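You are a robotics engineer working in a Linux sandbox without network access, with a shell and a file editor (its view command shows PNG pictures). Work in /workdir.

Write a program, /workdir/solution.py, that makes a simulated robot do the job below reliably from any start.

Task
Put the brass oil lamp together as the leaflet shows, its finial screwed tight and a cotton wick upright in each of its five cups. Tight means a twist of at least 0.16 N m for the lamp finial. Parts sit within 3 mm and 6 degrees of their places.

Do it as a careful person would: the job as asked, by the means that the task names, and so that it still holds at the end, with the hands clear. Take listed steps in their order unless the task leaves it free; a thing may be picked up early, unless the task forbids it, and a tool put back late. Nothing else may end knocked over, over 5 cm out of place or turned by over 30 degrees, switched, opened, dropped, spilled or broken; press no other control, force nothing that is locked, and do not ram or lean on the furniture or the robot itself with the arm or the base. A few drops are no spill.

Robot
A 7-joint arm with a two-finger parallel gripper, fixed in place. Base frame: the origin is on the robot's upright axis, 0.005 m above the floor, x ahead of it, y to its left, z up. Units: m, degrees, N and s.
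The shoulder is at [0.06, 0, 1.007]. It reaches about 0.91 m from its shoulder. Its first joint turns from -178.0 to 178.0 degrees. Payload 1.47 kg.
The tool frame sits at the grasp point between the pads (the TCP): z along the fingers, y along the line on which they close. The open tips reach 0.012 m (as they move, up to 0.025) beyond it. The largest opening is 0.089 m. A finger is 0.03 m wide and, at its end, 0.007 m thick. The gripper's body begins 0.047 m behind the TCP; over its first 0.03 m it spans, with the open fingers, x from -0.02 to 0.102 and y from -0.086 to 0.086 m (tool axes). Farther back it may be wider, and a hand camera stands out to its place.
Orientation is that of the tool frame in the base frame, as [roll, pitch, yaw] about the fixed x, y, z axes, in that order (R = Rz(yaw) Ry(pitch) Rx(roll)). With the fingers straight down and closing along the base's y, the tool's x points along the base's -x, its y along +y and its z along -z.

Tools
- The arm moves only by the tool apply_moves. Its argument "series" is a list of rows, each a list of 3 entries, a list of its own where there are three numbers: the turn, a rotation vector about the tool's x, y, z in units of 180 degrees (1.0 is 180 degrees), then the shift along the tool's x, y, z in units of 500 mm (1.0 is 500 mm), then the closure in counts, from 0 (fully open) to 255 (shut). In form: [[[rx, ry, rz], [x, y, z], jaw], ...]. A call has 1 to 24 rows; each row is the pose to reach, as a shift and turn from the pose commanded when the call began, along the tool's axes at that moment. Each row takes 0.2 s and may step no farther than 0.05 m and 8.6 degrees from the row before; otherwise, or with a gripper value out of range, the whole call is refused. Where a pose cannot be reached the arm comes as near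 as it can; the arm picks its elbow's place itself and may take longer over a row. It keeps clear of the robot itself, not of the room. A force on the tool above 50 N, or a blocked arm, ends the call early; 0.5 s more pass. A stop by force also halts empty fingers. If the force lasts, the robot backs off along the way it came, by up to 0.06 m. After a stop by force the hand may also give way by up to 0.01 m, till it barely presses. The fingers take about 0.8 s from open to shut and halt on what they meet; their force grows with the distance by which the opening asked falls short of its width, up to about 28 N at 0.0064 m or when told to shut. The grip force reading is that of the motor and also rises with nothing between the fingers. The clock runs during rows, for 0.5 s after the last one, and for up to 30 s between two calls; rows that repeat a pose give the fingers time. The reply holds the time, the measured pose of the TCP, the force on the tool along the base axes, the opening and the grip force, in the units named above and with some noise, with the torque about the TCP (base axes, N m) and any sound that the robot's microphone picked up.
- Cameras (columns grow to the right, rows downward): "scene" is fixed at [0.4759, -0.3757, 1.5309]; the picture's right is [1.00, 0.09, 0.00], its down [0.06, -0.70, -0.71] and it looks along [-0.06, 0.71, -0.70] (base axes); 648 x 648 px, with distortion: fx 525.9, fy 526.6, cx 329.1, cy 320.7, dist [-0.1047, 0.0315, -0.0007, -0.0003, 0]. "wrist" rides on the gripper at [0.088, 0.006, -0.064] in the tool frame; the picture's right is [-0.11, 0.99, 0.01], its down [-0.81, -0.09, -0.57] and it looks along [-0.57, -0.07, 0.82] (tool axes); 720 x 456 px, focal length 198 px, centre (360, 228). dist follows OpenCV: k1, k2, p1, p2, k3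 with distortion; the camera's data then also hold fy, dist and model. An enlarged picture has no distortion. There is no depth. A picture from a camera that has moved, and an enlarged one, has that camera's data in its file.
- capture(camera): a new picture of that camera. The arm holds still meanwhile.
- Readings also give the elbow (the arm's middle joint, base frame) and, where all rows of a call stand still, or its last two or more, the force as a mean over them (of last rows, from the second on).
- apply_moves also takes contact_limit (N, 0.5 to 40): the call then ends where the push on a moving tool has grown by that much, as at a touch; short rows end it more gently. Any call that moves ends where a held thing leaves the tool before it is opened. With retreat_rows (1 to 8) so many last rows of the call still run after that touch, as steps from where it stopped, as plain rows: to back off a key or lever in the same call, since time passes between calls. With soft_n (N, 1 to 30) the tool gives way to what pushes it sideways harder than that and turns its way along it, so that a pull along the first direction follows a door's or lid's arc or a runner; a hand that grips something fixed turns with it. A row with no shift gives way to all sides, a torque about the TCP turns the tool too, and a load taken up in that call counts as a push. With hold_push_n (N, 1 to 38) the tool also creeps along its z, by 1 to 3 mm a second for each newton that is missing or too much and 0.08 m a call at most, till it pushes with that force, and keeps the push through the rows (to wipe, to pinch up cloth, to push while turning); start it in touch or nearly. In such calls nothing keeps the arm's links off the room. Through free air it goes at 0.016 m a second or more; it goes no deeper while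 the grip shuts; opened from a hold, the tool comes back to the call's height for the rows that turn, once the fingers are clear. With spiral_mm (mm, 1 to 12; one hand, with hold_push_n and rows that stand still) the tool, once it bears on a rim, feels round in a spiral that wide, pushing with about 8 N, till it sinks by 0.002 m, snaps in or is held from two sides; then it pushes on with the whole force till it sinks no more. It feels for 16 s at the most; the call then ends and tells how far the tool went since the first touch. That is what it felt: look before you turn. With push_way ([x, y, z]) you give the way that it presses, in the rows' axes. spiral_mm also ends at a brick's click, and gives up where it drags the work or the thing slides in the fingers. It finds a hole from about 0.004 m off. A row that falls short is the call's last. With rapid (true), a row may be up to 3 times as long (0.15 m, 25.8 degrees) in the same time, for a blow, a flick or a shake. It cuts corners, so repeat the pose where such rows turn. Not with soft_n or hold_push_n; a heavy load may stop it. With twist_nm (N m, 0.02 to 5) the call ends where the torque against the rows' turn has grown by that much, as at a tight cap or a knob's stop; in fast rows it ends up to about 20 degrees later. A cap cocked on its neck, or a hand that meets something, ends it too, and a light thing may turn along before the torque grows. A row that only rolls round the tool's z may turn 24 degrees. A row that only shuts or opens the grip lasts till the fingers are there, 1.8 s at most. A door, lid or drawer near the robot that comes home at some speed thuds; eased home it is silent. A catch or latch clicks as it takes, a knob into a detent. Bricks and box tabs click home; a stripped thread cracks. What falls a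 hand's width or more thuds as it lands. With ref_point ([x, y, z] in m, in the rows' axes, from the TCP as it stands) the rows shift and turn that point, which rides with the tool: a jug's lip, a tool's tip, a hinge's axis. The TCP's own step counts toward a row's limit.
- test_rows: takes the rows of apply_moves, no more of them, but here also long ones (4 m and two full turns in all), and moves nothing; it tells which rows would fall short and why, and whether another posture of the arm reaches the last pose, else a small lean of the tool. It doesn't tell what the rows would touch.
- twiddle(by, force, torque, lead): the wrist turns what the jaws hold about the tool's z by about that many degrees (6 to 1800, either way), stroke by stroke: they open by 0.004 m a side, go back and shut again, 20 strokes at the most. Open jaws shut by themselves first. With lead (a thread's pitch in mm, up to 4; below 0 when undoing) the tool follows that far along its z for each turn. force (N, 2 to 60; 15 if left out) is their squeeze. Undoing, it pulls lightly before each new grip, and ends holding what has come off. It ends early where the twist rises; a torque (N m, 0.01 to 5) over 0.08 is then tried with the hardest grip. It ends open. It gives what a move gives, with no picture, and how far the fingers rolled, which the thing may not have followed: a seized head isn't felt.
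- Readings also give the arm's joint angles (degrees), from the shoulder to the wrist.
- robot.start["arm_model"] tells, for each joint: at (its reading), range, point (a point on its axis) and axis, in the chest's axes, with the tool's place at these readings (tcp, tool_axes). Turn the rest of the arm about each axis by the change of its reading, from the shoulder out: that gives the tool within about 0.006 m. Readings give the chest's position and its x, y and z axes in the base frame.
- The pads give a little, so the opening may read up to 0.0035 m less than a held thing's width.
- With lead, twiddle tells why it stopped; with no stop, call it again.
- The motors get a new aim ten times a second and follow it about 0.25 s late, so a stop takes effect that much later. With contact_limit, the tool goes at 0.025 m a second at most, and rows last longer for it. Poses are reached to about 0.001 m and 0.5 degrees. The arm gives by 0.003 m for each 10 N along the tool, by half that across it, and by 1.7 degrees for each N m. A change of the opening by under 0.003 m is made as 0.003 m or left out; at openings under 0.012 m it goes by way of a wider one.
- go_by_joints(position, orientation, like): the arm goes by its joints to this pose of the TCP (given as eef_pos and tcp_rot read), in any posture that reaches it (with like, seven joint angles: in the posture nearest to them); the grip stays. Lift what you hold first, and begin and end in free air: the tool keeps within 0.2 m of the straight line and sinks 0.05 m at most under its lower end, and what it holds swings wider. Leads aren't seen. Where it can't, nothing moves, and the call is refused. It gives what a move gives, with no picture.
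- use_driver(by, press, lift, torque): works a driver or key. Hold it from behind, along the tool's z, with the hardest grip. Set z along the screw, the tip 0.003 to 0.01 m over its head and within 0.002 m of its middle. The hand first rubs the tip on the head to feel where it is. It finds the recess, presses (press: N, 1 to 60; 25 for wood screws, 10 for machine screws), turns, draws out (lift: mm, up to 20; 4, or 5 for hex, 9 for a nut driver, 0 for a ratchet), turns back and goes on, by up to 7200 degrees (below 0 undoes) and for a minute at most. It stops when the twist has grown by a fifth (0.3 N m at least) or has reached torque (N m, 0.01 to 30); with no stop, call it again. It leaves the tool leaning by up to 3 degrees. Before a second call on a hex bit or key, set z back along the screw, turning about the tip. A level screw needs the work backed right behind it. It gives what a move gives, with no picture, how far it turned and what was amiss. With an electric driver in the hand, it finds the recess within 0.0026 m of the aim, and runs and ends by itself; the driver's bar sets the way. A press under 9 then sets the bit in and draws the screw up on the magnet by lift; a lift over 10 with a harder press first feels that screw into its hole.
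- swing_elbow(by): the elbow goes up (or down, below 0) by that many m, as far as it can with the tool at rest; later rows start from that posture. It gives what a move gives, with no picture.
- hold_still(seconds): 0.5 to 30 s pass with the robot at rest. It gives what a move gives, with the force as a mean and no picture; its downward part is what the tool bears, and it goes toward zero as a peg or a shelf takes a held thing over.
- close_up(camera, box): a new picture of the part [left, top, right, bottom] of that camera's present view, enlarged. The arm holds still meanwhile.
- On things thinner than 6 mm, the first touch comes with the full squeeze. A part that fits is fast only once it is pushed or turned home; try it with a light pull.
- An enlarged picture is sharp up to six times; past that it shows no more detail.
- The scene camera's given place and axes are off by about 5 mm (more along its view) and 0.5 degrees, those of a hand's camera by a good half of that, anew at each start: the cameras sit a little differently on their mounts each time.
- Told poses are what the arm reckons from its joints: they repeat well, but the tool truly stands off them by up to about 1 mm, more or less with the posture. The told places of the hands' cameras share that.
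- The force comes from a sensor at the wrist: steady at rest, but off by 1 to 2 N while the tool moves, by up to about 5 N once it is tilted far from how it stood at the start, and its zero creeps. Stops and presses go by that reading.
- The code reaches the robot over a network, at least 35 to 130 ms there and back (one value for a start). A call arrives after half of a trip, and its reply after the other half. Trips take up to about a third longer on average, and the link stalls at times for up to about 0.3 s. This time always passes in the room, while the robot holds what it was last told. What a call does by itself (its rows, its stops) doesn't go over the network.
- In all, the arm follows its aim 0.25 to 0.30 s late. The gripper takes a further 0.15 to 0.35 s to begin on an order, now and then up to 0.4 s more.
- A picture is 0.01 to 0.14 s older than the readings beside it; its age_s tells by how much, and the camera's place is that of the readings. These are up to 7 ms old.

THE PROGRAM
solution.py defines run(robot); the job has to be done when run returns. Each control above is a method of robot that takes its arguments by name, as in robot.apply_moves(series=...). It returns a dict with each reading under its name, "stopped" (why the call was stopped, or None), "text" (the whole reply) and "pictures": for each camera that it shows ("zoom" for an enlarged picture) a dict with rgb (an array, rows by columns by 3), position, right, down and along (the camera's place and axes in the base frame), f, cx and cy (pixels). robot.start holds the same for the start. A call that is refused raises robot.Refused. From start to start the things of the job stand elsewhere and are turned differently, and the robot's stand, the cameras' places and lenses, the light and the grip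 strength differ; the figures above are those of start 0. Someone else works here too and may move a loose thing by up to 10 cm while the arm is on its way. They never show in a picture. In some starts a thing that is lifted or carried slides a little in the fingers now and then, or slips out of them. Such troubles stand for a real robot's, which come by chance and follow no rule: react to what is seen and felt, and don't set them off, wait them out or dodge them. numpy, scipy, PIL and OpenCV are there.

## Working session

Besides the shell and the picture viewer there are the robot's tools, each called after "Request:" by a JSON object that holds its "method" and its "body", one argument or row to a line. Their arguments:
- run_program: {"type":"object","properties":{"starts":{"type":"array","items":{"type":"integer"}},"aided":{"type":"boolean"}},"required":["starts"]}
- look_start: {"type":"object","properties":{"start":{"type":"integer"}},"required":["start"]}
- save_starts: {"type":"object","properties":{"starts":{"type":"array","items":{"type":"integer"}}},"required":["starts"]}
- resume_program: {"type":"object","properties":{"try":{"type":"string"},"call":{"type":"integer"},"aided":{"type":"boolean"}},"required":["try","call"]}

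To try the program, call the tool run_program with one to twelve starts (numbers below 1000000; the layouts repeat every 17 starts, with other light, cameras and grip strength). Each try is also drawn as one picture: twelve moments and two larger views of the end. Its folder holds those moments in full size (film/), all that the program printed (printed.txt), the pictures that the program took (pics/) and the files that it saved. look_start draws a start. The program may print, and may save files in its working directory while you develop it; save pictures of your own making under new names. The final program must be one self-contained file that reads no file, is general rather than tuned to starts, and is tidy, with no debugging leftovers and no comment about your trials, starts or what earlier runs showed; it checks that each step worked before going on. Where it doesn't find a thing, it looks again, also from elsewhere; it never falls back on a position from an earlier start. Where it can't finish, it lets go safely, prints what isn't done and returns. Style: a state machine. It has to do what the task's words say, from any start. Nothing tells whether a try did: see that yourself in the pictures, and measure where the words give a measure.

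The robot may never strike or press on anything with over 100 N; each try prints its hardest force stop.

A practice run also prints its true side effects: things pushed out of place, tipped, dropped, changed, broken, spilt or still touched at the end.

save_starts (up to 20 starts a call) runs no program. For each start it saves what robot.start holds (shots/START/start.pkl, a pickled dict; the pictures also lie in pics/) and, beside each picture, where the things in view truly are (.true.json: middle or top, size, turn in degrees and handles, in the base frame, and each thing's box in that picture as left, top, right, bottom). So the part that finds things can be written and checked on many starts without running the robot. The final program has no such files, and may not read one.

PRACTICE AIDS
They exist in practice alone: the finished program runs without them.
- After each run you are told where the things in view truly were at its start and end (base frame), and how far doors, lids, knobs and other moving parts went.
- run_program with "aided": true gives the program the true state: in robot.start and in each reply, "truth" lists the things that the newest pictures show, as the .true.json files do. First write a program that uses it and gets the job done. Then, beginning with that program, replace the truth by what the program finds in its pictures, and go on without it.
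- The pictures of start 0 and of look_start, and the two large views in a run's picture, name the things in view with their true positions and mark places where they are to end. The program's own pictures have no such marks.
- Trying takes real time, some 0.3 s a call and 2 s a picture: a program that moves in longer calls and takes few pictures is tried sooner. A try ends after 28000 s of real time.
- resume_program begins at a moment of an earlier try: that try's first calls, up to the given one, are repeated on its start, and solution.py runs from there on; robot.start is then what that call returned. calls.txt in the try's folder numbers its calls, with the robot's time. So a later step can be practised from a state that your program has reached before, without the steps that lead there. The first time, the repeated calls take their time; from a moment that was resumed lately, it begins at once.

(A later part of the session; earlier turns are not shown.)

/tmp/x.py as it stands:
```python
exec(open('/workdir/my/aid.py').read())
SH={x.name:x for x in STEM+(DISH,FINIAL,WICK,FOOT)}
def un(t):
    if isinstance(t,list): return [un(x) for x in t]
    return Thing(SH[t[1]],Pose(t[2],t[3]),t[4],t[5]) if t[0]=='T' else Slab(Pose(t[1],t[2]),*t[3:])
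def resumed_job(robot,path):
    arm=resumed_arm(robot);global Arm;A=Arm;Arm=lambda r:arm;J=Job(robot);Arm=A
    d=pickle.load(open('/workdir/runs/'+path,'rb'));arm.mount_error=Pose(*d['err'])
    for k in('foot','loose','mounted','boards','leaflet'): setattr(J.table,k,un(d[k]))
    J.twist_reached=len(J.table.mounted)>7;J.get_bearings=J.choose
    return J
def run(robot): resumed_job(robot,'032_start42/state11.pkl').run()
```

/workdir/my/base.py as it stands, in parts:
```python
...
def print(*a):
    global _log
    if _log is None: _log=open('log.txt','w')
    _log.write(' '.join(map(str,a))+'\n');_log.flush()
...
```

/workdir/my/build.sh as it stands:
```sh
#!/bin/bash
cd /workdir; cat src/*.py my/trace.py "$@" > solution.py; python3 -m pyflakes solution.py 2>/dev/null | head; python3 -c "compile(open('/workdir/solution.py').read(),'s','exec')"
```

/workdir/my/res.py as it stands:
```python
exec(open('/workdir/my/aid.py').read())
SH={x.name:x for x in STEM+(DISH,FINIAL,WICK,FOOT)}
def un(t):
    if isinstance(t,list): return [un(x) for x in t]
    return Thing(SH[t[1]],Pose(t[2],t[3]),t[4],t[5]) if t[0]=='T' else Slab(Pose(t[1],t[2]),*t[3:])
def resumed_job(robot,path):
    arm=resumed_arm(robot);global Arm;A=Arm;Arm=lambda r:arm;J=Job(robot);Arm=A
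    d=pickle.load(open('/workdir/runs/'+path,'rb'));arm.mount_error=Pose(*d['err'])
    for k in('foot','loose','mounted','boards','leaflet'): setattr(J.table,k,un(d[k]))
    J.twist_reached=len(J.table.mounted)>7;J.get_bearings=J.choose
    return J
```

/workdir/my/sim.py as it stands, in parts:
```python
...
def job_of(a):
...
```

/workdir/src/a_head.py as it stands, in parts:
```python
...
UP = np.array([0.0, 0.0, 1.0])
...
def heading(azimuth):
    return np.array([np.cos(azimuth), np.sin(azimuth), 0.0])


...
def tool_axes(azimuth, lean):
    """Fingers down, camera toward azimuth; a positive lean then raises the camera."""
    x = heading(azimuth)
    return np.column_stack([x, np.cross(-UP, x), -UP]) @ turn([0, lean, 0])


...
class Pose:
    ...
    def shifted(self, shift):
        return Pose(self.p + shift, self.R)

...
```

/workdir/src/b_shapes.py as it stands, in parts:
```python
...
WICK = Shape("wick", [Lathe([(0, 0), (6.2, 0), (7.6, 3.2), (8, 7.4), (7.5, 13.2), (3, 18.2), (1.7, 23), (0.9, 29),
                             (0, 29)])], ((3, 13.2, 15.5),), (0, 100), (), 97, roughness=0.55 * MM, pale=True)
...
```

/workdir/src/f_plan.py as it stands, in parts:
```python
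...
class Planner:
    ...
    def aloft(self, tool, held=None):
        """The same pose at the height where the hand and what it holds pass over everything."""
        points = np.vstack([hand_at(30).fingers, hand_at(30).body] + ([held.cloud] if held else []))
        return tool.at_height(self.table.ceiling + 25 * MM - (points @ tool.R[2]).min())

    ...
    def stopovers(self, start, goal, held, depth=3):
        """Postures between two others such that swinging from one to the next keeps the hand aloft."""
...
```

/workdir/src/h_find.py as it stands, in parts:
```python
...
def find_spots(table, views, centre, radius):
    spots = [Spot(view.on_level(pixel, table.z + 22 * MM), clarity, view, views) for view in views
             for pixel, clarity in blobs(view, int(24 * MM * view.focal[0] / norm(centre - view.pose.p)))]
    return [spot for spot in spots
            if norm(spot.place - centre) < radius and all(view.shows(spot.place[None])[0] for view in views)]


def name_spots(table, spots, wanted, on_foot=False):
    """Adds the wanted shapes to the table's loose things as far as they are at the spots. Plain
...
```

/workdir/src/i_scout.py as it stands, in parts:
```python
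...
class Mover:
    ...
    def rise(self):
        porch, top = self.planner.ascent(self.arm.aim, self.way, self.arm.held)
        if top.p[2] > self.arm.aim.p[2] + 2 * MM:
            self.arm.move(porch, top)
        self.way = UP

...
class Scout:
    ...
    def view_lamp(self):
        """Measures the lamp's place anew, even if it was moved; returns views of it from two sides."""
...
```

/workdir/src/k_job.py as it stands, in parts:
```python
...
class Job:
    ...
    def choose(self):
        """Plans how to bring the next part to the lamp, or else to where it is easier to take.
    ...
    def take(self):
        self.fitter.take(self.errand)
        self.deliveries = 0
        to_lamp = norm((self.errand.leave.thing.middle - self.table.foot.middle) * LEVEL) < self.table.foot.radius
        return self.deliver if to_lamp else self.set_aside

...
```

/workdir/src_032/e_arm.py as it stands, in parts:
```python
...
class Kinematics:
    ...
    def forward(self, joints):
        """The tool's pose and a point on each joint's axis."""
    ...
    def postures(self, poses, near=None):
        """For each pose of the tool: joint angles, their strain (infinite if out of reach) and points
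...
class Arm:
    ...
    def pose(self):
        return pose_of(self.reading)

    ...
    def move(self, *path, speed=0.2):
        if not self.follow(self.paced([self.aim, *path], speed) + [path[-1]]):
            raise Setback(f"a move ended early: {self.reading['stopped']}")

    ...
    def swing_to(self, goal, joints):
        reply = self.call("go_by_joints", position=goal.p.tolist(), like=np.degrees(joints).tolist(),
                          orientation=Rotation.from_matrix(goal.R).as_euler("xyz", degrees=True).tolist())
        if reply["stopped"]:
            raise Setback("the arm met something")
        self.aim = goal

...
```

```bash
cd /workdir; grep -n -E "STATE|refused|errand" runs/033_start42/log.txt | head -14 | cut -c1-260; grep -n -i "refus" runs/033_start42/calls.txt | head -5; awk '$2>1085 && $2<1125' runs/033_start42/calls.txt | tail -30 | tr '\n' ';'
```

```text
1:[1166s]  STATE ('choose', 1012.6, 103)
2:[1166s]  STATE ('search', 1012.6, 103)
8:[1244s]  STATE ('choose', 1050.4, 302)
9:[1245s]  errand wick@[340.  177.9 751.5] tilt 85.5 s 0.940 sup 0.69 lean -29 at [-10.15   5.44  22.8 ] w 14.6 cost 3.9 5.3 3.5 to [561.04  39.06 759.28] [ -21.   -8.   -0.  136. -126.  -79.   50.] [ -18.   54.   -0.   42.   50.  139. -126.]
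10:[1245s]  STATE ('take', 1050.4, 302)
13:[1266s]  STATE ('set_aside', 1072.8, 302)
14:[1271s]  refused (array([-21.,   7.,  -4., 112., -85., -28.,   4.]), array([ -18.,   54.,   -0.,   42.,   50.,  139., -126.]))
15:[1272s]  SETBACK go_by_joints was refused: it found no way there; nothing moved
16:[1272s]  STATE ('recover', 1078.0, 302)
17:[1272s]  STATE ('set_aside', 1078.0, 302)
21:[1292s]  STATE ('inspect', 1096.2, 302)
29:[1311s]  STATE ('choose', 1111.1, 302)
30:[1311s]  STATE ('search', 1111.1, 302)
37:[1410s]  STATE ('choose', 1164.9, 321)
872 1106.5 s close_up;873 1106.6 s close_up;874 1110.1 s go_by_joints;875 1111.1 s hold_still;876 1111.2 s close_up;877 1111.3 s close_up;878 1111.3 s close_up;879 1111.4 s close_up;880 1115.6 s go_by_joints;881 1116.7 s hold_still;882 1116.8 s close_up;883 1116.8 s close_up;884 1116.9 s close_up;885 1117.0 s close_up;886 1117.0 s close_up;887 1117.2 s close_up;888 1119.6 s go_by_joints;889 1120.7 s hold_still;890 1120.8 s close_up;891 1120.8 s close_up;892 1120.9 s close_up;893 1121.0 s close_up;894 1121.1 s close_up;895 1121.2 s close_up;896 1121.2 s close_up;897 1121.3 s close_up;898 1121.4 s close_up;899 1121.4 s close_up;900 1121.5 s close_up;901 1121.6 s close_up;
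```

```bash
cd /workdir && awk '$2>1070 && $2<1083' runs/033_start42/calls.txt | tr '\n' ';'; echo; awk '$2>1095 && $2<1106' runs/033_start42/calls.txt | tr '\n' ';'; cat > /tmp/w2.py <<'E'
__name__='x';exec(open('/workdir/my/sim.py').read())
J=job_of('032_start42:11');P=J.planner;K=J.arm.model
a=np.radians([-21,7,-4,112,-85,-28,4.])
tool=Pose(K.shoulder+.5*heading(a[0]),tool_axes(a[0],0));tool=P.aloft(tool).shifted(UP*.06)
for b in (np.radians([-18,54,0,42,50,139,-126.]),K.postures([tool])[0][0]):
    print()
    for j in [a]+P.stopovers(a,b,None)+[b]: print(np.degrees(j).round(),K.forward(j)[0].p)
E
python3 /tmp/w2.py
```

```text
850 1071.0 s apply_moves;851 1072.8 s apply_moves;852 1075.9 s apply_moves;853 1078.0 s go_by_joints;854 1081.3 s apply_moves;
864 1096.2 s apply_moves;865 1098.5 s apply_moves;866 1100.3 s go_by_joints;867 1103.0 s go_by_joints;868 1105.3 s go_by_joints;
[-21.   7.  -4. 112. -85. -28.   4.] [ 0.67 -0.08  1.12]
[-20.  22.  -2.  77. -18.  56. -61.] [ 0.68 -0.29  1.09]
[-19.  29.  -1.  60.  16.  97. -94.] [ 0.63 -0.13  1.08]
[ -18.   39.   -0.   51.   33.  118. -110.] [ 0.6  -0.04  1.07]
[ -18.   54.    0.   42.   50.  139. -126.] [0.56 0.02 1.05]

[-21.   7.  -4. 112. -85. -28.   4.] [ 0.67 -0.08  1.12]
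[-21.   6.  -2.  99. -42.  30.   2.] [ 0.66 -0.29  1.17]
[-21.   5.  -0.  87.   0.  88.  -0.] [ 0.53 -0.18  1.11]
```

```bash
cd /workdir && cat my/res.py > /tmp/x.py; cat >> /tmp/x.py <<'E'
def run(robot):
    J=resumed_job(robot,'032_start42/state11.pkl');arm=J.arm;T=J.table
    name_spots(T,find_spots(T,J.scout.view_lamp(),T.foot.pose.p,T.foot.radius+.01),[WICK],True)
    J.choose();J.take();J.mover.rise()
    def go(j):
        j=np.radians(j);p=arm.model.forward(j)[0]
        try: arm.swing_to(p,j);print('ok',np.degrees(arm.joints).round(),arm.pose.p,arm.reading['time'])
        except Refusal as e: print('REF',np.degrees(j).round(),p.p,str(e)[-40:])
    print(np.degrees(arm.joints).round(),arm.pose.p)
    for j in ([-20,22,-2,77,-18,56,-61],[-21,6,-2,99,-42,30,2],[-21,5,0,87,0,88,0],[-21,5,0,93,-21,59,0],[-21,5,0,87,0,88,0],[-18,54,0,42,50,139,-126],[-20,22,-2,77,-18,56,-61],[-19,29,-1,60,16,97,-94],[-18,54,0,42,50,139,-126]): go(j)
E
bash my/build.sh /tmp/x.py
```

```text
(no output)
```

Request:
{"method": "resume_program", "body": {
  "try": "032_start42",
  "call": 770
}}

```text
start 42: the program ran to its end; ended at 1045 s after 35 calls; force stops 0; side effects: samai wick is still touched; picture: runs/034_start42/film.png
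truly, at the start (base frame, m): lamp foot middle [0.351, 0.243, 0.846], turned 31.0 degrees; lamp bell middle [0.126, 0.325, 0.768], turned -50.0 degrees; wide lamp collar middle [0.171, 0.375, 0.759], turned 36.0 degrees; lamp vase middle [0.296, 0.52, 0.777], turned -141.0 degrees; narrow lamp collar middle [0.113, 0.559, 0.759], turned 108.0 degrees; lamp neck middle [0.219, 0.582, 0.766], turned 6.0 degrees; lamp oil dish middle [0.605, 0.223, 0.769], turned -85.0 degrees; cotton wick middle [0.512, 0.326, 0.753], turned 97.0 degrees; cotton wick middle [0.512, 0.005, 0.765], turned -85.0 degrees; cotton wick middle [0.595, 0.063, 0.765], turned -169.0 degrees; cotton wick middle [0.461, 0.019, 0.753], turned 128.0 degrees; cotton wick middle [0.504, 0.042, 0.765], turned -67.0 degrees; lamp finial middle [0.084, 0.501, 0.765], turned -19.0 degrees; oil lamp leaflet middle [0.554, 0.564, 0.87], turned -52.0 degrees; lamp wick board middle [0.576, 0.133, 0.745], turned -39.0 degrees; lamp stem board middle [0.147, 0.486, 0.745], turned -51.0 degrees
truly, at the end (base frame, m): lamp foot middle [0.351, 0.243, 0.846], turned 31.0 degrees; lamp bell middle [0.351, 0.243, 0.783], turned -85.0 degrees; wide lamp collar middle [0.351, 0.243, 0.806], turned 27.0 degrees; lamp vase middle [0.351, 0.242, 0.839], turned -150.0 degrees; narrow lamp collar middle [0.351, 0.243, 0.872], turned 70.0 degrees; lamp neck middle [0.351, 0.243, 0.893], turned -8.0 degrees; lamp oil dish middle [0.353, 0.247, 0.924], turned -24.0 degrees; cotton wick middle [0.312, 0.277, 0.934], turned 99.0 degrees; cotton wick middle [0.373, 0.292, 0.934], turned -19.0 degrees; cotton wick middle [0.306, 0.216, 0.934], turned -143.0 degrees; cotton wick middle [0.323, 0.084, 1.034], turned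 -34.0 degrees; cotton wick middle [0.404, 0.237, 0.934], turned 4.0 degrees; lamp finial middle [0.351, 0.243, 0.965], turned 134.0 degrees; lamp wick board middle [0.576, 0.133, 0.745], turned -39.0 degrees
[ -22.   -7.   -5.  135. -130.  -83.   48.] [0.33 0.08 1.06]
REF [-20.  22.  -2.  77. -18.  56. -61.] [ 0.68 -0.3   1.1 ] ed: it found no way there; nothing moved
REF [-21.   6.  -2.  99. -42.  30.   2.] [ 0.66 -0.29  1.17] ed: it found no way there; nothing moved
REF [-21.   5.   0.  87.   0.  88.   0.] [ 0.53 -0.18  1.11] ed: it found no way there; nothing moved
REF [-21.   5.   0.  93. -21.  59.   0.] [ 0.59 -0.27  1.14] ed: it found no way there; nothing moved
REF [-21.   5.   0.  87.   0.  88.   0.] [ 0.53 -0.18  1.11] ed: it found no way there; nothing moved
REF [ -18.   54.    0.   42.   50.  139. -126.] [0.56 0.02 1.05] ed: it found no way there; nothing moved
REF [-20.  22.  -2.  77. -18.  56. -61.] [ 0.68 -0.3   1.1 ] ed: it found no way there; nothing moved
REF [-19.  29.  -1.  60.  16.  97. -94.] [ 0.63 -0.13  1.08] ed: it found no way there; nothing moved
REF [ -18.   54.    0.   42.   50.  139. -126.] [0.56 0.02 1.05] ed: it found no way there; nothing moved
```

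```bash
cd /workdir && cat my/res.py > /tmp/x.py; cat >> /tmp/x.py <<'E'
def run(robot):
    J=resumed_job(robot,'032_start42/state11.pkl');arm=J.arm;T=J.table;K=arm.model
    name_spots(T,find_spots(T,J.scout.view_lamp(),T.foot.pose.p,T.foot.radius+.01),[WICK],True)
    J.choose();J.take();J.mover.rise()
    def go(j):
        j=np.radians(j);S=[arm.joints,*J.planner.stopovers(arm.joints,j,arm.held),j];print('to',np.degrees(j).round())
        for a,b in zip(S,S[1:]):
            try: arm.move(*(K.forward(q)[0] for q in np.linspace(a,b,12)[1:]))
            except Setback as e: print(e,arm.reading['text'][:200])
            print('  ',np.degrees(b).round(),np.degrees(arm.joints).round(),arm.reading['time'])
    print(np.degrees(arm.joints).round(),arm.pose.p)
    for j in ([-21,5,0,87,0,88,0],[-21,7,-4,112,-85,-28,4],[-18,50,0,44,50,139,-126],[10,-7,0,130,120,-70,-48],[40,10,0,85,-40,100,60]): go(j)
    for j in ([0,10,0,85,-40,100,60],[0,5,0,87,0,88,0],[0,5,0,87,60,88,100],[0,5,0,87,-60,88,-100],[0,5,0,100,0,30,0]):
        j=np.radians(j);p=arm.model.forward(j)[0]
        try: arm.swing_to(p,j);print('ok',np.degrees(arm.joints).round(),arm.pose.p,arm.reading['time'])
        except Refusal as e: print('REF',np.degrees(j).round(),p.p,str(e)[-40:])
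E
bash my/build.sh /tmp/x.py
```

```text
(no output)
```

Request:
{"method": "resume_program", "body": {
  "try": "032_start42",
  "call": 770
}}

```text
start 42: the program ran to its end; ended at 1089 s after 46 calls; force stops 0; side effects: samai wick is still touched; picture: runs/035_start42/film.png
truly, at the start (base frame, m): lamp foot middle [0.351, 0.243, 0.846], turned 31.0 degrees; lamp bell middle [0.126, 0.325, 0.768], turned -50.0 degrees; wide lamp collar middle [0.171, 0.375, 0.759], turned 36.0 degrees; lamp vase middle [0.296, 0.52, 0.777], turned -141.0 degrees; narrow lamp collar middle [0.113, 0.559, 0.759], turned 108.0 degrees; lamp neck middle [0.219, 0.582, 0.766], turned 6.0 degrees; lamp oil dish middle [0.605, 0.223, 0.769], turned -85.0 degrees; cotton wick middle [0.512, 0.326, 0.753], turned 97.0 degrees; cotton wick middle [0.512, 0.005, 0.765], turned -85.0 degrees; cotton wick middle [0.595, 0.063, 0.765], turned -169.0 degrees; cotton wick middle [0.461, 0.019, 0.753], turned 128.0 degrees; cotton wick middle [0.504, 0.042, 0.765], turned -67.0 degrees; lamp finial middle [0.084, 0.501, 0.765], turned -19.0 degrees; oil lamp leaflet middle [0.554, 0.564, 0.87], turned -52.0 degrees; lamp wick board middle [0.576, 0.133, 0.745], turned -39.0 degrees; lamp stem board middle [0.147, 0.486, 0.745], turned -51.0 degrees
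truly, at the end (base frame, m): lamp foot middle [0.351, 0.243, 0.846], turned 31.0 degrees; lamp bell middle [0.351, 0.243, 0.783], turned -85.0 degrees; wide lamp collar middle [0.351, 0.243, 0.806], turned 27.0 degrees; lamp vase middle [0.351, 0.243, 0.839], turned -150.0 degrees; narrow lamp collar middle [0.351, 0.244, 0.872], turned 70.0 degrees; lamp neck middle [0.351, 0.243, 0.893], turned -8.0 degrees; lamp oil dish middle [0.353, 0.248, 0.924], turned -24.0 degrees; cotton wick middle [0.312, 0.277, 0.934], turned 99.0 degrees; cotton wick middle [0.373, 0.292, 0.934], turned -19.0 degrees; cotton wick middle [0.306, 0.216, 0.934], turned -143.0 degrees; cotton wick middle [0.571, 0.231, 1.241], turned -113.0 degrees; cotton wick middle [0.404, 0.237, 0.934], turned 4.0 degrees; lamp finial middle [0.351, 0.243, 0.965], turned 134.0 degrees
[ -22.   -7.   -6.  135. -130.  -83.   48.] [0.33 0.08 1.06]
to [-21.   5.   0.  87.   0.  88.   0.]
   [-22.  -4.  -4. 123. -98. -29.  36.] [-21.  -4.  -5. 123. -98. -29.  37.] 1046.9
   [-21.  -1.  -3. 111. -65.  25.  24.] [-20.  -1.  -4. 111. -66.  25.  24.] 1049.3
   [-21.   5.   0.  87.   0.  88.   0.] [-19.   5.  -2.  87.   0.  88.  -0.] 1052.0
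to [-21.   7.  -4. 112. -85. -28.   4.]
   [-20.   6.  -3. 100. -42.  30.   2.] [-18.   6.  -5. 100. -42.  30.   2.] 1054.4
   [-21.   7.  -4. 112. -85. -28.   4.] [-21.   7.  -4. 112. -85. -28.   4.] 1057.0
to [ -18.   50.    0.   44.   50.  139. -126.]
   [-20.  21.  -2.  78. -17.  56. -61.] [-37.  23.  22.  77. -29.  59. -55.] 1059.8
   [-19.  28.  -1.  61.  16.  97. -94.] [-41.  31.  35.  62.  -0.  96. -85.] 1062.1
   [ -18.   50.    0.   44.   50.  139. -126.] [ -38.   57.   52.   47.   20.  128. -111.] 1064.9
to [ 10.  -7.   0. 130. 120. -70. -48.]
   [-26.  41.  39.  68.  45.  79. -95.] [-32.  45.  50.  68.  37.  76. -92.] 1066.9
   [-14.  25.  26.  89.  70.  29. -79.] [-30.  30.  48.  90.  55.  22. -74.] 1069.2
   [ -2.   9.  13. 109.  95. -25. -64.] [ -2.   9.  13. 109.  96. -25. -65.] 1071.8
   [ 10.  -7.   0. 130. 120. -70. -48.] [ -2.  -7.  11. 130. 121. -69. -49.] 1074.4
to [ 40.  10.   0.  85. -40. 100.  60.]
   [  9.  -3.   8. 118.  81. -25. -22.] [  2.  -3.  14. 119.  80. -25. -21.] 1077.0
   [ 19.   1.   5. 107.  41.  25.   5.] [  6.   2.  18. 107.  40.  25.   6.] 1079.5
   [ 40.  10.   0.  85. -40. 100.  60.] [ 24.  11.  18.  84. -43. 102.  62.] 1082.7
ok [  2.  10.  -2.  85. -40. 100.  60.] [ 0.52 -0.17  1.14] 1084.1
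ok [ 1.  5. -1. 87.  0. 88. -0.] [0.56 0.   1.11] 1086.2
ok [  1.   5.  -1.  87.  60.  88. 100.] [0.56 0.21 1.23] 1089.2
REF [   0.    5.    0.   87.  -60.   88. -100.] [ 0.56 -0.21  1.23] ed: it found no way there; nothing moved
REF [  0.   5.   0. 100.   0.  30.   0.] [0.72 0.   1.16] ed: it found no way there; nothing moved
```

```bash
cd /workdir && wc -l src/*.py && cat src/i_scout.py
```

```text
   114 src/a_head.py
   346 src/b_shapes.py
   159 src/c_view.py
   118 src/d_fit.py
   216 src/e_arm.py
   294 src/f_plan.py
   133 src/g_table.py
   199 src/h_find.py
   236 src/i_scout.py
   217 src/j_skills.py
   169 src/k_job.py
  2201 total
# ---------------------------------------------------------------- getting about and looking

ROUGH_TABLE_HEIGHT = 0.74      # of an ordinary table; it only aims the first look
PARTS = STEM + (DISH, FINIAL) + (WICK,) * len(CUP_PLACES)


class Mover:
    """Takes the hand, and what it holds, from place to place over the top of everything."""

    def __init__(self, arm, table):
        self.arm, self.planner = arm, Planner(arm.model, table)
        self.way = UP              # by which the hand leaves its present place

    def rise(self):
        porch, top = self.planner.ascent(self.arm.aim, self.way, self.arm.held)
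        if top.p[2] > self.arm.aim.p[2] + 2 * MM:
            self.arm.move(porch, top)
        self.way = UP

    def go_over(self, site):
        """Travels to aloft over a site; returns the pose at which to stop on the way down."""
        porch, top = self.planner.ascent(site.tool, site.way, self.arm.held)
        self.travel(top, site.joints)
        self.way = site.way
        return porch

    def travel(self, tool, joints):
        arm = self.arm
        self.rise()
        route = arm.held and self.planner.route(arm.aim, arm.joints, tool, joints, arm.held)
        if route:
            arm.move(*route[1:])
            return
        try:
            self.swing(tool, joints)
        except Refusal:
            TRACE("refused", (np.degrees(arm.joints).round(), np.degrees(joints).round()))
            self.planner.shunned.append(tool)
            self.relax(arm.joints[0])
            self.relax(joints[0])
            self.swing(tool, joints)

    def swing(self, tool, joints):
        for stopover in self.planner.stopovers(self.arm.joints, joints, self.arm.held):
            self.arm.swing_to(self.arm.model.forward(stopover)[0], stopover)
        self.arm.swing_to(tool, joints)

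    def relax(self, bearing):
        """Takes up an easy posture, aloft, at that bearing."""
        tool = Pose(self.arm.model.shoulder + 0.5 * heading(bearing), tool_axes(bearing, 0))
        tool = self.planner.aloft(tool, self.arm.held).shifted(UP * 0.06)
        self.swing(tool, self.arm.model.postures([tool])[0][0])

    def go_to_easiest(self, tools, drawbacks):
        """Travels to one of several poses, raised where need be; returns its index."""
        tools = [tool.at_height(max(tool.p[2], self.planner.aloft(tool, self.arm.held).p[2])) for tool in tools]
        joints, strain, _ = self.arm.model.postures(tools)
        best = np.argmin(strain + drawbacks + self.planner.misgivings(tools))
        if strain[best] == np.inf:
            raise Setback("a pose is out of reach")
        self.travel(tools[best], joints[best])
        return best

    def look_from(self, eye, target, azimuth=None):
        """Brings the camera to eye, or as near to that as is easy for the arm."""
        out, shifts = heading(self.arm.model.bearing(eye)), np.arange(-0.24, 0.25, 0.04)
        self.go_to_easiest([self.arm.viewpoint(eye + shift * out, target, azimuth) for shift in shifts], 15 * abs(shifts))
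        self.arm.rest()


class Scout:
    """Looks round with the empty hand and keeps the table up to date."""

    def __init__(self, mover, table):
        self.mover, self.arm, self.model, self.table = mover, mover.arm, mover.arm.model, table
        self.slants = itertools.cycle((0.0, 0.0, 0.3, -0.3, 0.15))     # vary the viewpoints from one look to the next

    def axes_at(self, point):
        """The level directions away from the shoulder and to the left of that."""
        bearing = self.model.bearing(point)
        return heading(bearing), heading(bearing + 90 * DEG)

    def overviews(self):
        """Wide pictures of the table: the scene camera's, then the hand's from ever other places."""
        yield View.of(self.arm.call("capture", camera="scene")["pictures"]["scene"])
        for bearing in np.radians([20, -20, 60, -60]):
            eye = Pose(self.model.shoulder + 0.48 * heading(bearing)).at_height(self.table.z + 0.55).p
            self.mover.look_from(eye, eye - UP)
            yield self.arm.wide_view()

    def sight_foot(self, guess, offset, azimuth):
        """Looks at the foot from that offset; returns it as seen and the views."""
        base = guess.pose.p
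        self.mover.look_from(base + offset, base + 0.1 * UP, self.model.bearing(base) + azimuth)
        views = [self.arm.photograph(ring(base, guess.radius), 0.035), self.arm.photograph(guess.top, 0.04)]
        foot = fit(find_foot(guess, views, 0.04), views, 1.5 * MM, tilt=0.01, slack=0)
        TRACE("foot", foot, views)
        return foot, views

    def measure_foot(self):
        """Finds the foot. Seen from all round it gives the table's height, the parts' size and the camera's mount."""
        for view in self.overviews():
            foot = find_foot(Thing(FOOT, Pose(view.on_level(view.centre, self.table.z)), 1.0), [view], 0.5)
            left, sightings = self.axes_at(foot.middle)[1], []
            for height, aside, azimuth in ((0.38, 0.2, 90), (0.44, 0.26, 0), (0.44, -0.26, 0),
                                           (0.38, -0.2, -90), (0.42, 0.16, -90)):
                if foot.support > FAINT:
                    foot, views = self.sight_foot(foot, height * UP + aside * left, azimuth * DEG)
                    sightings += [(foot, views)] * (foot.support > LIKELY)
            if len(sightings) == 5:
                self.table.foot, self.arm.mount_error = fit_mount(sightings)
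                return
        raise Setback("the lamp's foot isn't to be seen")

    def read_leaflet(self):
        """Finds the leaflet and returns the stem's parts in its order."""
        base = self.table.foot.pose.p
        for aside in np.radians([0, 35, -35, 70, -70]):
            azimuth = self.model.bearing(base) + aside
            place = base + 0.3 * heading(azimuth)
            self.mover.look_from(base + 0.5 * UP, place + 0.08 * UP, azimuth)
            wide = self.arm.wide_view()
            leaflet = find_leaflet(self.table, wide, place, azimuth + np.pi)
            TRACE("leafwide", leaflet, [wide])
            view = self.arm.photograph(leaflet.corners, 0.01, least_zoom=4)
            leaflet = refit_leaflet(self.table, leaflet, view)
            TRACE("leaflet", leaflet, [view])
            order = leaflet.support > SURE and read_stem_order(leaflet, view)
            if order:
                self.table.leaflet = leaflet
                return order
        raise Setback("the leaflet can't be read")

    def find_boards(self):
        base = self.table.foot.pose.p
        out, left = self.axes_at(base)
        for aside in (0, 0.2, -0.2):
            if len(self.table.boards) < 2:
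                self.mover.look_from(base + aside * left + 0.56 * UP - 0.04 * out, base + aside * left)
                self.table.boards += find_boards(self.table, self.arm.wide_view())

    def two_views(self, centre, radius):
        """Sharp pictures of a circle round centre from two sides."""
        out, left = self.axes_at(centre)
        reach, across = self.model.reach(centre), unit(left + next(self.slants) * out)
        eyes = [centre + (np.clip(reach, 0.42, 0.56) - reach) * out + side * across + 0.42 * UP for side in (0.13, -0.13)]
        views = []
        for eye in sorted(eyes, key=lambda eye: norm(eye - self.arm.pose.p)):
            self.mover.look_from(eye, centre)
            views.append(self.arm.photograph(ring(centre, radius), 0.01, least_zoom=5))
        return views

    def survey(self, centres, radius):
        """Takes stock anew of the loose things round these places."""
        table, spots = self.table, []
        for centre in sorted(centres, key=lambda centre: norm(centre - self.arm.pose.p)):
            centre = np.append(centre[:2], table.z)
            views = self.two_views(centre, radius)
            TRACE("pano", (centre, radius), views)
            coarse = [view.halved() for view in views]
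            table.boards = [refit_board(board, coarse) if norm(board.corners - centre).max() < radius else board
                            for board in table.boards]
            table.loose = [thing for thing in table.loose if norm(thing.middle - centre) > radius - thing.extent]
            spots += find_spots(table, views, centre, radius)
        name_spots(table, spots, self.missing())

    def search(self, shape, last_seen=None):
        """Surveys the place where something went astray, the boards, the foot's tray and then, for that
        shape, all round."""
        table = self.table
        if last_seen is not None:
            self.survey([last_seen], 0.22)
        if self.missing():
            self.find_boards()
            self.survey([board.middle for board in table.boards], 0.3)
        if self.missing():
            spots = find_spots(table, self.view_lamp(), table.foot.pose.p, table.foot.radius + 0.01)
            name_spots(table, spots, self.missing(), on_foot=True)
        out, left = self.axes_at(table.foot.middle)
        for aside, ahead in ((0, 0), (0.3, 0.2), (-0.3, 0.2), (0.48, -0.08), (-0.48, -0.08)):
            if all(thing.shape is not shape for thing in table.loose):
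                with suppress(Refusal):
                    self.survey([table.foot.middle + aside * left + ahead * out], 0.28)
        TRACE("loose", table.loose)
        TRACE("missing", [shape.name for shape in self.missing()])

    def view_lamp(self):
        """Measures the lamp's place anew, even if it was moved; returns views of it from two sides."""
        table, views = self.table, []
        out, left = self.axes_at(table.foot.middle)

        def portrait(lamp):
            base, top = lamp.pose.p, lamp.pose.p + UP * table.foot.height
            return self.arm.photograph([*ring(base, lamp.radius), *ring(top - 0.03 * UP, 0.075), top + 0.05 * UP],
                                       0.012, least_zoom=4)

        for side in sorted((left, -left), key=lambda side: -side @ self.arm.pose.p):
            self.mover.look_from(table.foot.pose.p + 0.42 * UP + 0.22 * side - 0.03 * out, table.foot.middle)
            lamp = table.whole_lamp
            views.append(portrait(lamp))
            if fit(lamp, views[-1:], shift=0.02 * LEVEL, tilt=0).support < FAINT:
                lamp = sweep(lamp, [self.arm.wide_view()], 0.12, 3 * MM)
                views[-1] = portrait(lamp)
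            lamp = fit(lamp, views, 4 * MM, shift=0.02 * LEVEL, tilt=0)
            if lamp.support > FAINT:
                table.foot = table.foot.at(lamp.pose)
        TRACE("lamp", table.lamp + [replace(table.foot, support=lamp.support)], views)
        return views

    def review_lamp(self, order):
        """Lists as mounted just what is seen in its place. The stem's parts can't come off, so they are seen once."""
        table, views = self.table, self.view_lamp()

        def confirm(shape, pose, least):
            guess = best_roll(Thing(shape, pose, table.scale), views)
            guess = sweep(guess, views, 0, MM, np.arange(14 if shape is FINIAL else 1) * MM)
            seen = fit(guess, views, 2 * MM, shift=2 * MM, tilt=8 * DEG, hidden_by=table.lamp, in_sight=0.3)
            TRACE("confirm", (shape.name[:4], round(seen.support, 2), ((seen.pose.p - pose.p) * 1000).round(1), round(seen.tilt / DEG)) if seen.support > least else round(seen.support, 2))
            if seen.support > least and norm(seen.middle - guess.middle) < 3 * MM and seen.tilt < 6 * DEG:
                table.mount(seen.at(seen.pose.turned(swing(seen.axis, UP), seen.middle)))
                return True
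            return False

        table.mounted = [thing for thing in table.mounted if thing.shape in STEM]
        for shape in order[len(table.mounted):order.index(WICK)]:
            if not confirm(shape, table.seat, FAINT):
                return
        for cup in table.cups:
            if paleness(Thing(WICK, Pose(cup), table.scale), views) > 0.4:
                confirm(WICK, Pose(cup), LIKELY)

    def missing(self):
        listed = Counter(thing.shape for thing in self.table.loose + self.table.mounted)
        return list((Counter(PARTS) - listed).elements())
```

```bash
cd /workdir && cat src/a_head.py src/e_arm.py
```

```text
"""Assembles the brass oil lamp: stem parts, oil dish, finial and five wicks.

Every part is a body of revolution, so its pose is measured by fitting its outline to the
edges in enlarged pictures of the hand camera. Grips are chosen by testing a model of the
hand against all that was seen. A state machine (class Job) takes the parts one by one.
Lengths are in metres and angles in radians unless a name or comment says otherwise.
"""
import copy
import itertools
from collections import Counter
from contextlib import suppress
from dataclasses import dataclass, field, replace
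from functools import cached_property, lru_cache

import cv2
import numpy as np
from scipy import ndimage
from scipy.linalg import block_diag
from scipy.optimize import linear_sum_assignment
from scipy.spatial import ConvexHull, KDTree
from scipy.spatial.transform import Rotation

MM = 0.001
DEG = np.pi / 180
UP = np.array([0.0, 0.0, 1.0])
LEVEL = np.array([1.0, 1.0, 0.0])


# ---------------------------------------------------------------- geometry

def norm(v):
    return np.linalg.norm(v, axis=-1)


def dot(a, b):
    return (a * b).sum(-1)


def unit(v):
    v = np.asarray(v, float)
    return v / np.maximum(norm(v), 1e-12)[..., None]


def turn(rotation_vector):
    return cv2.Rodrigues(np.asarray(rotation_vector, float))[0]


def turn_vector(matrix):
    return Rotation.from_matrix(matrix).as_rotvec()


def angle_between(a, b):
    return float(np.arccos(np.clip(unit(a) @ unit(b), -1, 1)))


def heading(azimuth):
    return np.array([np.cos(azimuth), np.sin(azimuth), 0.0])


def swing(a, b):
    """The shortest rotation that takes direction a to direction b."""
    pivot = np.cross(a, b)
    if norm(pivot) < 1e-9:
        pivot = np.cross(a, np.roll(a, 1) + [0.3, 0.5, 0.0])
    return turn(unit(pivot) * angle_between(a, b))


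def spread(counts):
    """For so many samples on each element: the element's index and the share along it."""
    index = np.repeat(np.arange(len(counts)), counts)
    return index, (np.arange(len(index)) - (np.cumsum(counts) - counts)[index] + 0.5) / counts[index]


def ring(centre, radius):
    return np.array([centre + radius * heading(azimuth) for azimuth in np.arange(0, 360, 30) * DEG])


def tool_axes(azimuth, lean):
    """Fingers down, camera toward azimuth; a positive lean then raises the camera."""
    x = heading(azimuth)
    return np.column_stack([x, np.cross(-UP, x), -UP]) @ turn([0, lean, 0])


@dataclass(frozen=True, eq=False)
class Pose:
    p: np.ndarray
    R: np.ndarray = field(default_factory=lambda: np.eye(3))

    def __matmul__(self, other):
        return Pose(self.p + self.R @ other.p, self.R @ other.R)

    def inverse(self):
        return Pose(-self.R.T @ self.p, self.R.T)

    def out(self, points):
        return np.asarray(points) @ self.R.T + self.p

    def into(self, points):
        return (np.asarray(points) - self.p) @ self.R

    def shifted(self, shift):
        return Pose(self.p + shift, self.R)

    def turned(self, matrix, about):
        return Pose(about + matrix @ (self.p - about), matrix @ self.R)

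    def at_height(self, z):
        return Pose(np.array([self.p[0], self.p[1], z]), self.R)

    def toward(self, other, share):
        return Pose(self.p + share * (other.p - self.p),
                    self.R @ turn(share * turn_vector(self.R.T @ other.R)))


# ---------------------------------------------------------------- the arm

class Setback(Exception):
    """A step did not work out; the job looks again and retries."""


class Refusal(Setback):
    """The robot turned a call down and didn't move."""


def pose_of(reading):
    return Pose(np.array(reading["eef_pos"], float),
                Rotation.from_euler("xyz", reading["tcp_rot"], degrees=True).as_matrix())


class Kinematics:
    """The arm's model, solved with the elbow kept up."""

    def __init__(self, start):
        model, chest = start["arm_model"], np.array(start["chest position"])
        self.zero = np.radians(model["at"])
        self.points, self.axes = np.array(model["point"]) + chest, unit(model["axis"])
        self.tool = Pose(np.array(model["tcp"]) + chest, pose_of(start).R)
        tool, points = self.forward(np.zeros(7))
        self.shoulder = points[1]
        self.upper_arm, self.forearm = points[3] - points[1], points[5] - points[3]
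        self.wrist = tool.into(points[5])

    def bearing(self, point):
        return np.arctan2(point[..., 1] - self.shoulder[1], point[..., 0] - self.shoulder[0])

    def reach(self, point):
        return norm((point - self.shoulder)[..., :2])

    def drawn_in(self, tool):
        """The pose, shifted level toward the shoulder as far as the arm's length makes it necessary."""
        shifts = np.outer(np.arange(0, 0.2, 0.004), -heading(self.bearing(tool.p)))
        shoulder = tool.into(self.shoulder - shifts)
        span = np.hypot(norm(shoulder[:, :2]) - abs(self.wrist[0]), shoulder[:, 2] - self.wrist[2])
        return tool.shifted(shifts[np.argmax(span < 0.98 * (norm(self.upper_arm) + norm(self.forearm)))])

    def forward(self, joints):
        """The tool's pose and a point on each joint's axis."""
        R, shift, points = np.eye(3), np.zeros(3), []
        for point, axis, angle in zip(self.points, self.axes, joints - self.zero):
            points.append(R @ point + shift)
            R = R @ turn(axis * angle)
            shift = points[-1] - R @ point
        return Pose(shift, R) @ self.tool, np.array(points)

    def postures(self, poses, near=None):
        """For each pose of the tool: joint angles, their strain (infinite if out of reach) and points
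        along wrist and forearm. It takes the most relaxed posture, or the one closest to near."""
        p = np.array([pose.p for pose in poses])[:, None]
        x, y, z = np.array([pose.R for pose in poses]).transpose(2, 0, 1)[:, :, None]
        j7 = np.radians(np.arange(-165.5, 166, 3))[:, None]
        hinge = -np.sin(j7) * x - np.cos(j7) * y
        wrist = p + self.wrist[2] * z + self.wrist[0] * (np.cos(j7) * x - np.sin(j7) * y)
        a, b, c = norm(self.upper_arm), norm(self.forearm), norm(wrist - self.shoulder)
        slope = np.arctan2(self.reach(wrist), wrist[..., 2] - self.shoulder[2])
        j1 = self.bearing(wrist)
        j2 = slope - np.arccos(np.clip((a * a + c * c - b * b) / (2 * a * c), -1, 1))
        pitch = slope + np.arccos(np.clip((b * b + c * c - a * a) / (2 * b * c), -1, 1))
        j2, pitch = j2 - np.arctan2(*self.upper_arm[::2]), pitch - np.arctan2(*self.forearm[::2])
        along = np.dstack([np.sin(pitch) * np.cos(j1), np.sin(pitch) * np.sin(j1), np.cos(pitch)])
        level = np.dstack([-np.sin(j1), np.cos(j1), 0 * j1])
        j5 = np.arctan2(dot(np.cross(level, hinge), along), dot(level, hinge))
        j6 = np.arctan2(dot(np.cross(along, z), hinge), dot(along, z))
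        joints = np.dstack([j1, j2, 0 * j1, pitch - j2, j5, j6, 0 * j1 + j7.T])
        skew = dot(along, hinge)
        solved = np.pad(skew[:, 1:] * skew[:, :-1] <= 0, ((0, 0), (0, 1)))
        strain = np.where(solved, self.strain(joints), np.inf)
        rank = strain if near is None else norm(joints - np.reshape(near, (-1, 1, 7))) + 1e-3 * strain
        best = np.arange(len(p)), rank.argmin(1)
        wrist, hinge, along = wrist[best], hinge[best], along[best]
        links = [wrist + side * hinge for side in (-0.035, 0.035)] + [wrist - k * 0.06 * along for k in range(5)]
        return joints[best], strain[best], np.stack(links, 1)

    @staticmethod
    def strain(joints):
        """Grows as the wrist nears its limits or the arm is stretched out or folded up."""
        j1, j2, _, j4, j5, j6, j7 = np.moveaxis(np.degrees(joints), -1, 0)
        allowed = (abs(j1) < 165) & (abs(j2) < 105) & (j4 > 38) & (j4 < 165) & (abs(j5) < 160) & (j6 > -80) & (j6 < 150)
        wrist = (j5 / 120) ** 4 + np.exp(-(j6 / 20) ** 2) + 1.5 * (j6 < 0) + (j7 / 135) ** 6
        arm = (np.maximum([(60 - j4) / 20, (j4 - 140) / 12, (-30 - j2) / 12], 0) ** 2).sum(0)
        return np.where(allowed, wrist + arm, np.inf)


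class Arm:
    """Moves the robot to poses in the base frame and takes pictures."""

    def __init__(self, robot):
        self.robot, self.reading = robot, robot.start
        self.model = Kinematics(robot.start)
        self.aim, self.jaw = self.pose, 0
        self.held = None           # the thing in the fingers, in the tool frame
        self.lens = View.of(robot.start["pictures"]["wrist"])
        self.told_mount = self.pose.inverse() @ self.lens.pose
        self.mount_error = Pose(np.zeros(3))

    @property
    def pose(self):
        return pose_of(self.reading)

    @property
    def joints(self):
        return np.radians(self.reading["joint angles"])

    @property
    def opening(self):
        return self.reading["opening"]

    @property
    def mount(self):
        return self.told_mount @ self.mount_error

    def call(self, control, **arguments):
        try:
            reply = getattr(self.robot, control)(**arguments)
        except self.robot.Refused as refusal:
            raise Refusal(f"{control} was refused: {refusal}") from refusal
        if "eef_pos" in reply:
            self.reading = {**self.reading, **reply}
        if reply.get("stopped"):
            self.aim = self.pose
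            if "left the tool" in reply["stopped"]:
                self.held = None
                raise Setback("a part slipped out of the fingers")
        return reply

    def rows(self, poses):
        steps = [self.aim.inverse() @ pose for pose in poses]
        return [[(turn_vector(step.R) / np.pi).tolist(), (step.p / 0.5).tolist(), self.jaw] for step in steps]

    def follow(self, poses, **options):
        """Runs through the poses, one a row. Returns False if a touch ended the move."""
        for row in range(0, len(poses), 24):
            batch = poses[row:row + 24]
            reply = self.call("apply_moves", series=self.rows(batch), **options)
            if reply["stopped"]:
                return False
            if "out of reach" in reply["text"]:
                self.aim = self.pose
                raise Setback("a pose is out of reach")
            self.aim = batch[-1]
        return True

    @staticmethod
    def paced(path, speed):
        """The rows that run along a path of poses at that speed."""
        rows = np.cumsum([0] + [max(norm(b.p - a.p) / (0.2 * speed), norm(turn_vector(a.R.T @ b.R)) / (8 * DEG), 1e-6)
                                for a, b in zip(path, path[1:])])
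        marks = np.interp(np.linspace(0, rows[-1], int(rows[-1]) + 2)[1:-1], rows, np.arange(len(path)))
        return [path[int(mark)].toward(path[int(mark) + 1], mark % 1) for mark in marks] + [path[-1]]

    def move(self, *path, speed=0.2):
        if not self.follow(self.paced([self.aim, *path], speed) + [path[-1]]):
            raise Setback(f"a move ended early: {self.reading['stopped']}")

    def feel(self, goal, force, speed=0.025):
        """Moves slowly toward goal; returns False if it touched something first."""
        return self.follow(self.paced([self.aim, goal], speed), contact_limit=force)

    def swing_to(self, goal, joints):
        reply = self.call("go_by_joints", position=goal.p.tolist(), like=np.degrees(joints).tolist(),
                          orientation=Rotation.from_matrix(goal.R).as_euler("xyz", degrees=True).tolist())
        if reply["stopped"]:
            raise Setback("the arm met something")
        self.aim = goal

    def set_opening(self, opening):
        self.jaw = int(np.clip(round(255 * (1 - opening / FULL_OPENING)), 0, 255))
        self.follow([self.aim])

    def rest(self):
        """Waits for a moment; returns the mean force on the tool."""
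        reply = self.call("hold_still", seconds=0.5)
        return np.array(reply.get("mean force", reply["contact_force"]))

    def hand_view(self, picture):
        view = View.of(picture)
        return replace(view, pose=view.pose @ self.mount_error, tool=view.pose @ self.told_mount.inverse(),
                       opening=self.opening, held=self.held)

    def wide_view(self):
        return self.hand_view(self.call("capture", camera="wrist")["pictures"]["wrist"])

    def enlarged(self, middle, zoom):
        half = self.lens.size / 2 / zoom
        middle = np.clip(middle, half, self.lens.size - half)
        box = np.concatenate([middle - half, middle + half]).round().astype(int).tolist()
        return self.hand_view(self.call("close_up", camera="wrist", box=box)["pictures"]["zoom"])

    def photograph(self, points, margin, least_zoom=1.3):
        """An enlarged hand picture of the points and a margin round them, pieced together if need be."""
        lens = replace(self.lens, pose=self.pose @ self.mount)
        around = unit([step for step in itertools.product((-1, 0, 1), repeat=3) if any(step)])
        pixels = lens.project((np.reshape(points, (-1, 1, 3)) + margin * around).reshape(-1, 3))
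        low, high = np.clip([pixels.min(0), pixels.max(0)], 0, lens.size)
        span = np.maximum(high - low, 1)
        counts = np.ceil(span * least_zoom / lens.size).astype(int)
        zoom = min(6, 0.95 * (counts * lens.size / span).min())
        tiles = [self.enlarged(low + span * np.add(cell, 0.5) / counts, zoom) for cell in np.ndindex(*counts)]
        if len(tiles) == 1:
            return tiles[0]
        zoom = min(zoom, 4)
        return stitched(tiles, replace(tiles[0], focal=lens.focal * zoom, centre=(lens.centre - low) * zoom), span * zoom)

    def viewpoint(self, eye, target, azimuth=None):
        """The tool's pose that puts the camera at eye with the target clear of the fingers."""
        azimuth = self.model.bearing(eye) if azimuth is None else azimuth
        sight = target - eye
        R = tool_axes(azimuth, 17 * DEG + np.arctan2(sight @ heading(azimuth), -sight[2]))
        return Pose(eye - R @ self.mount.p, R)
```

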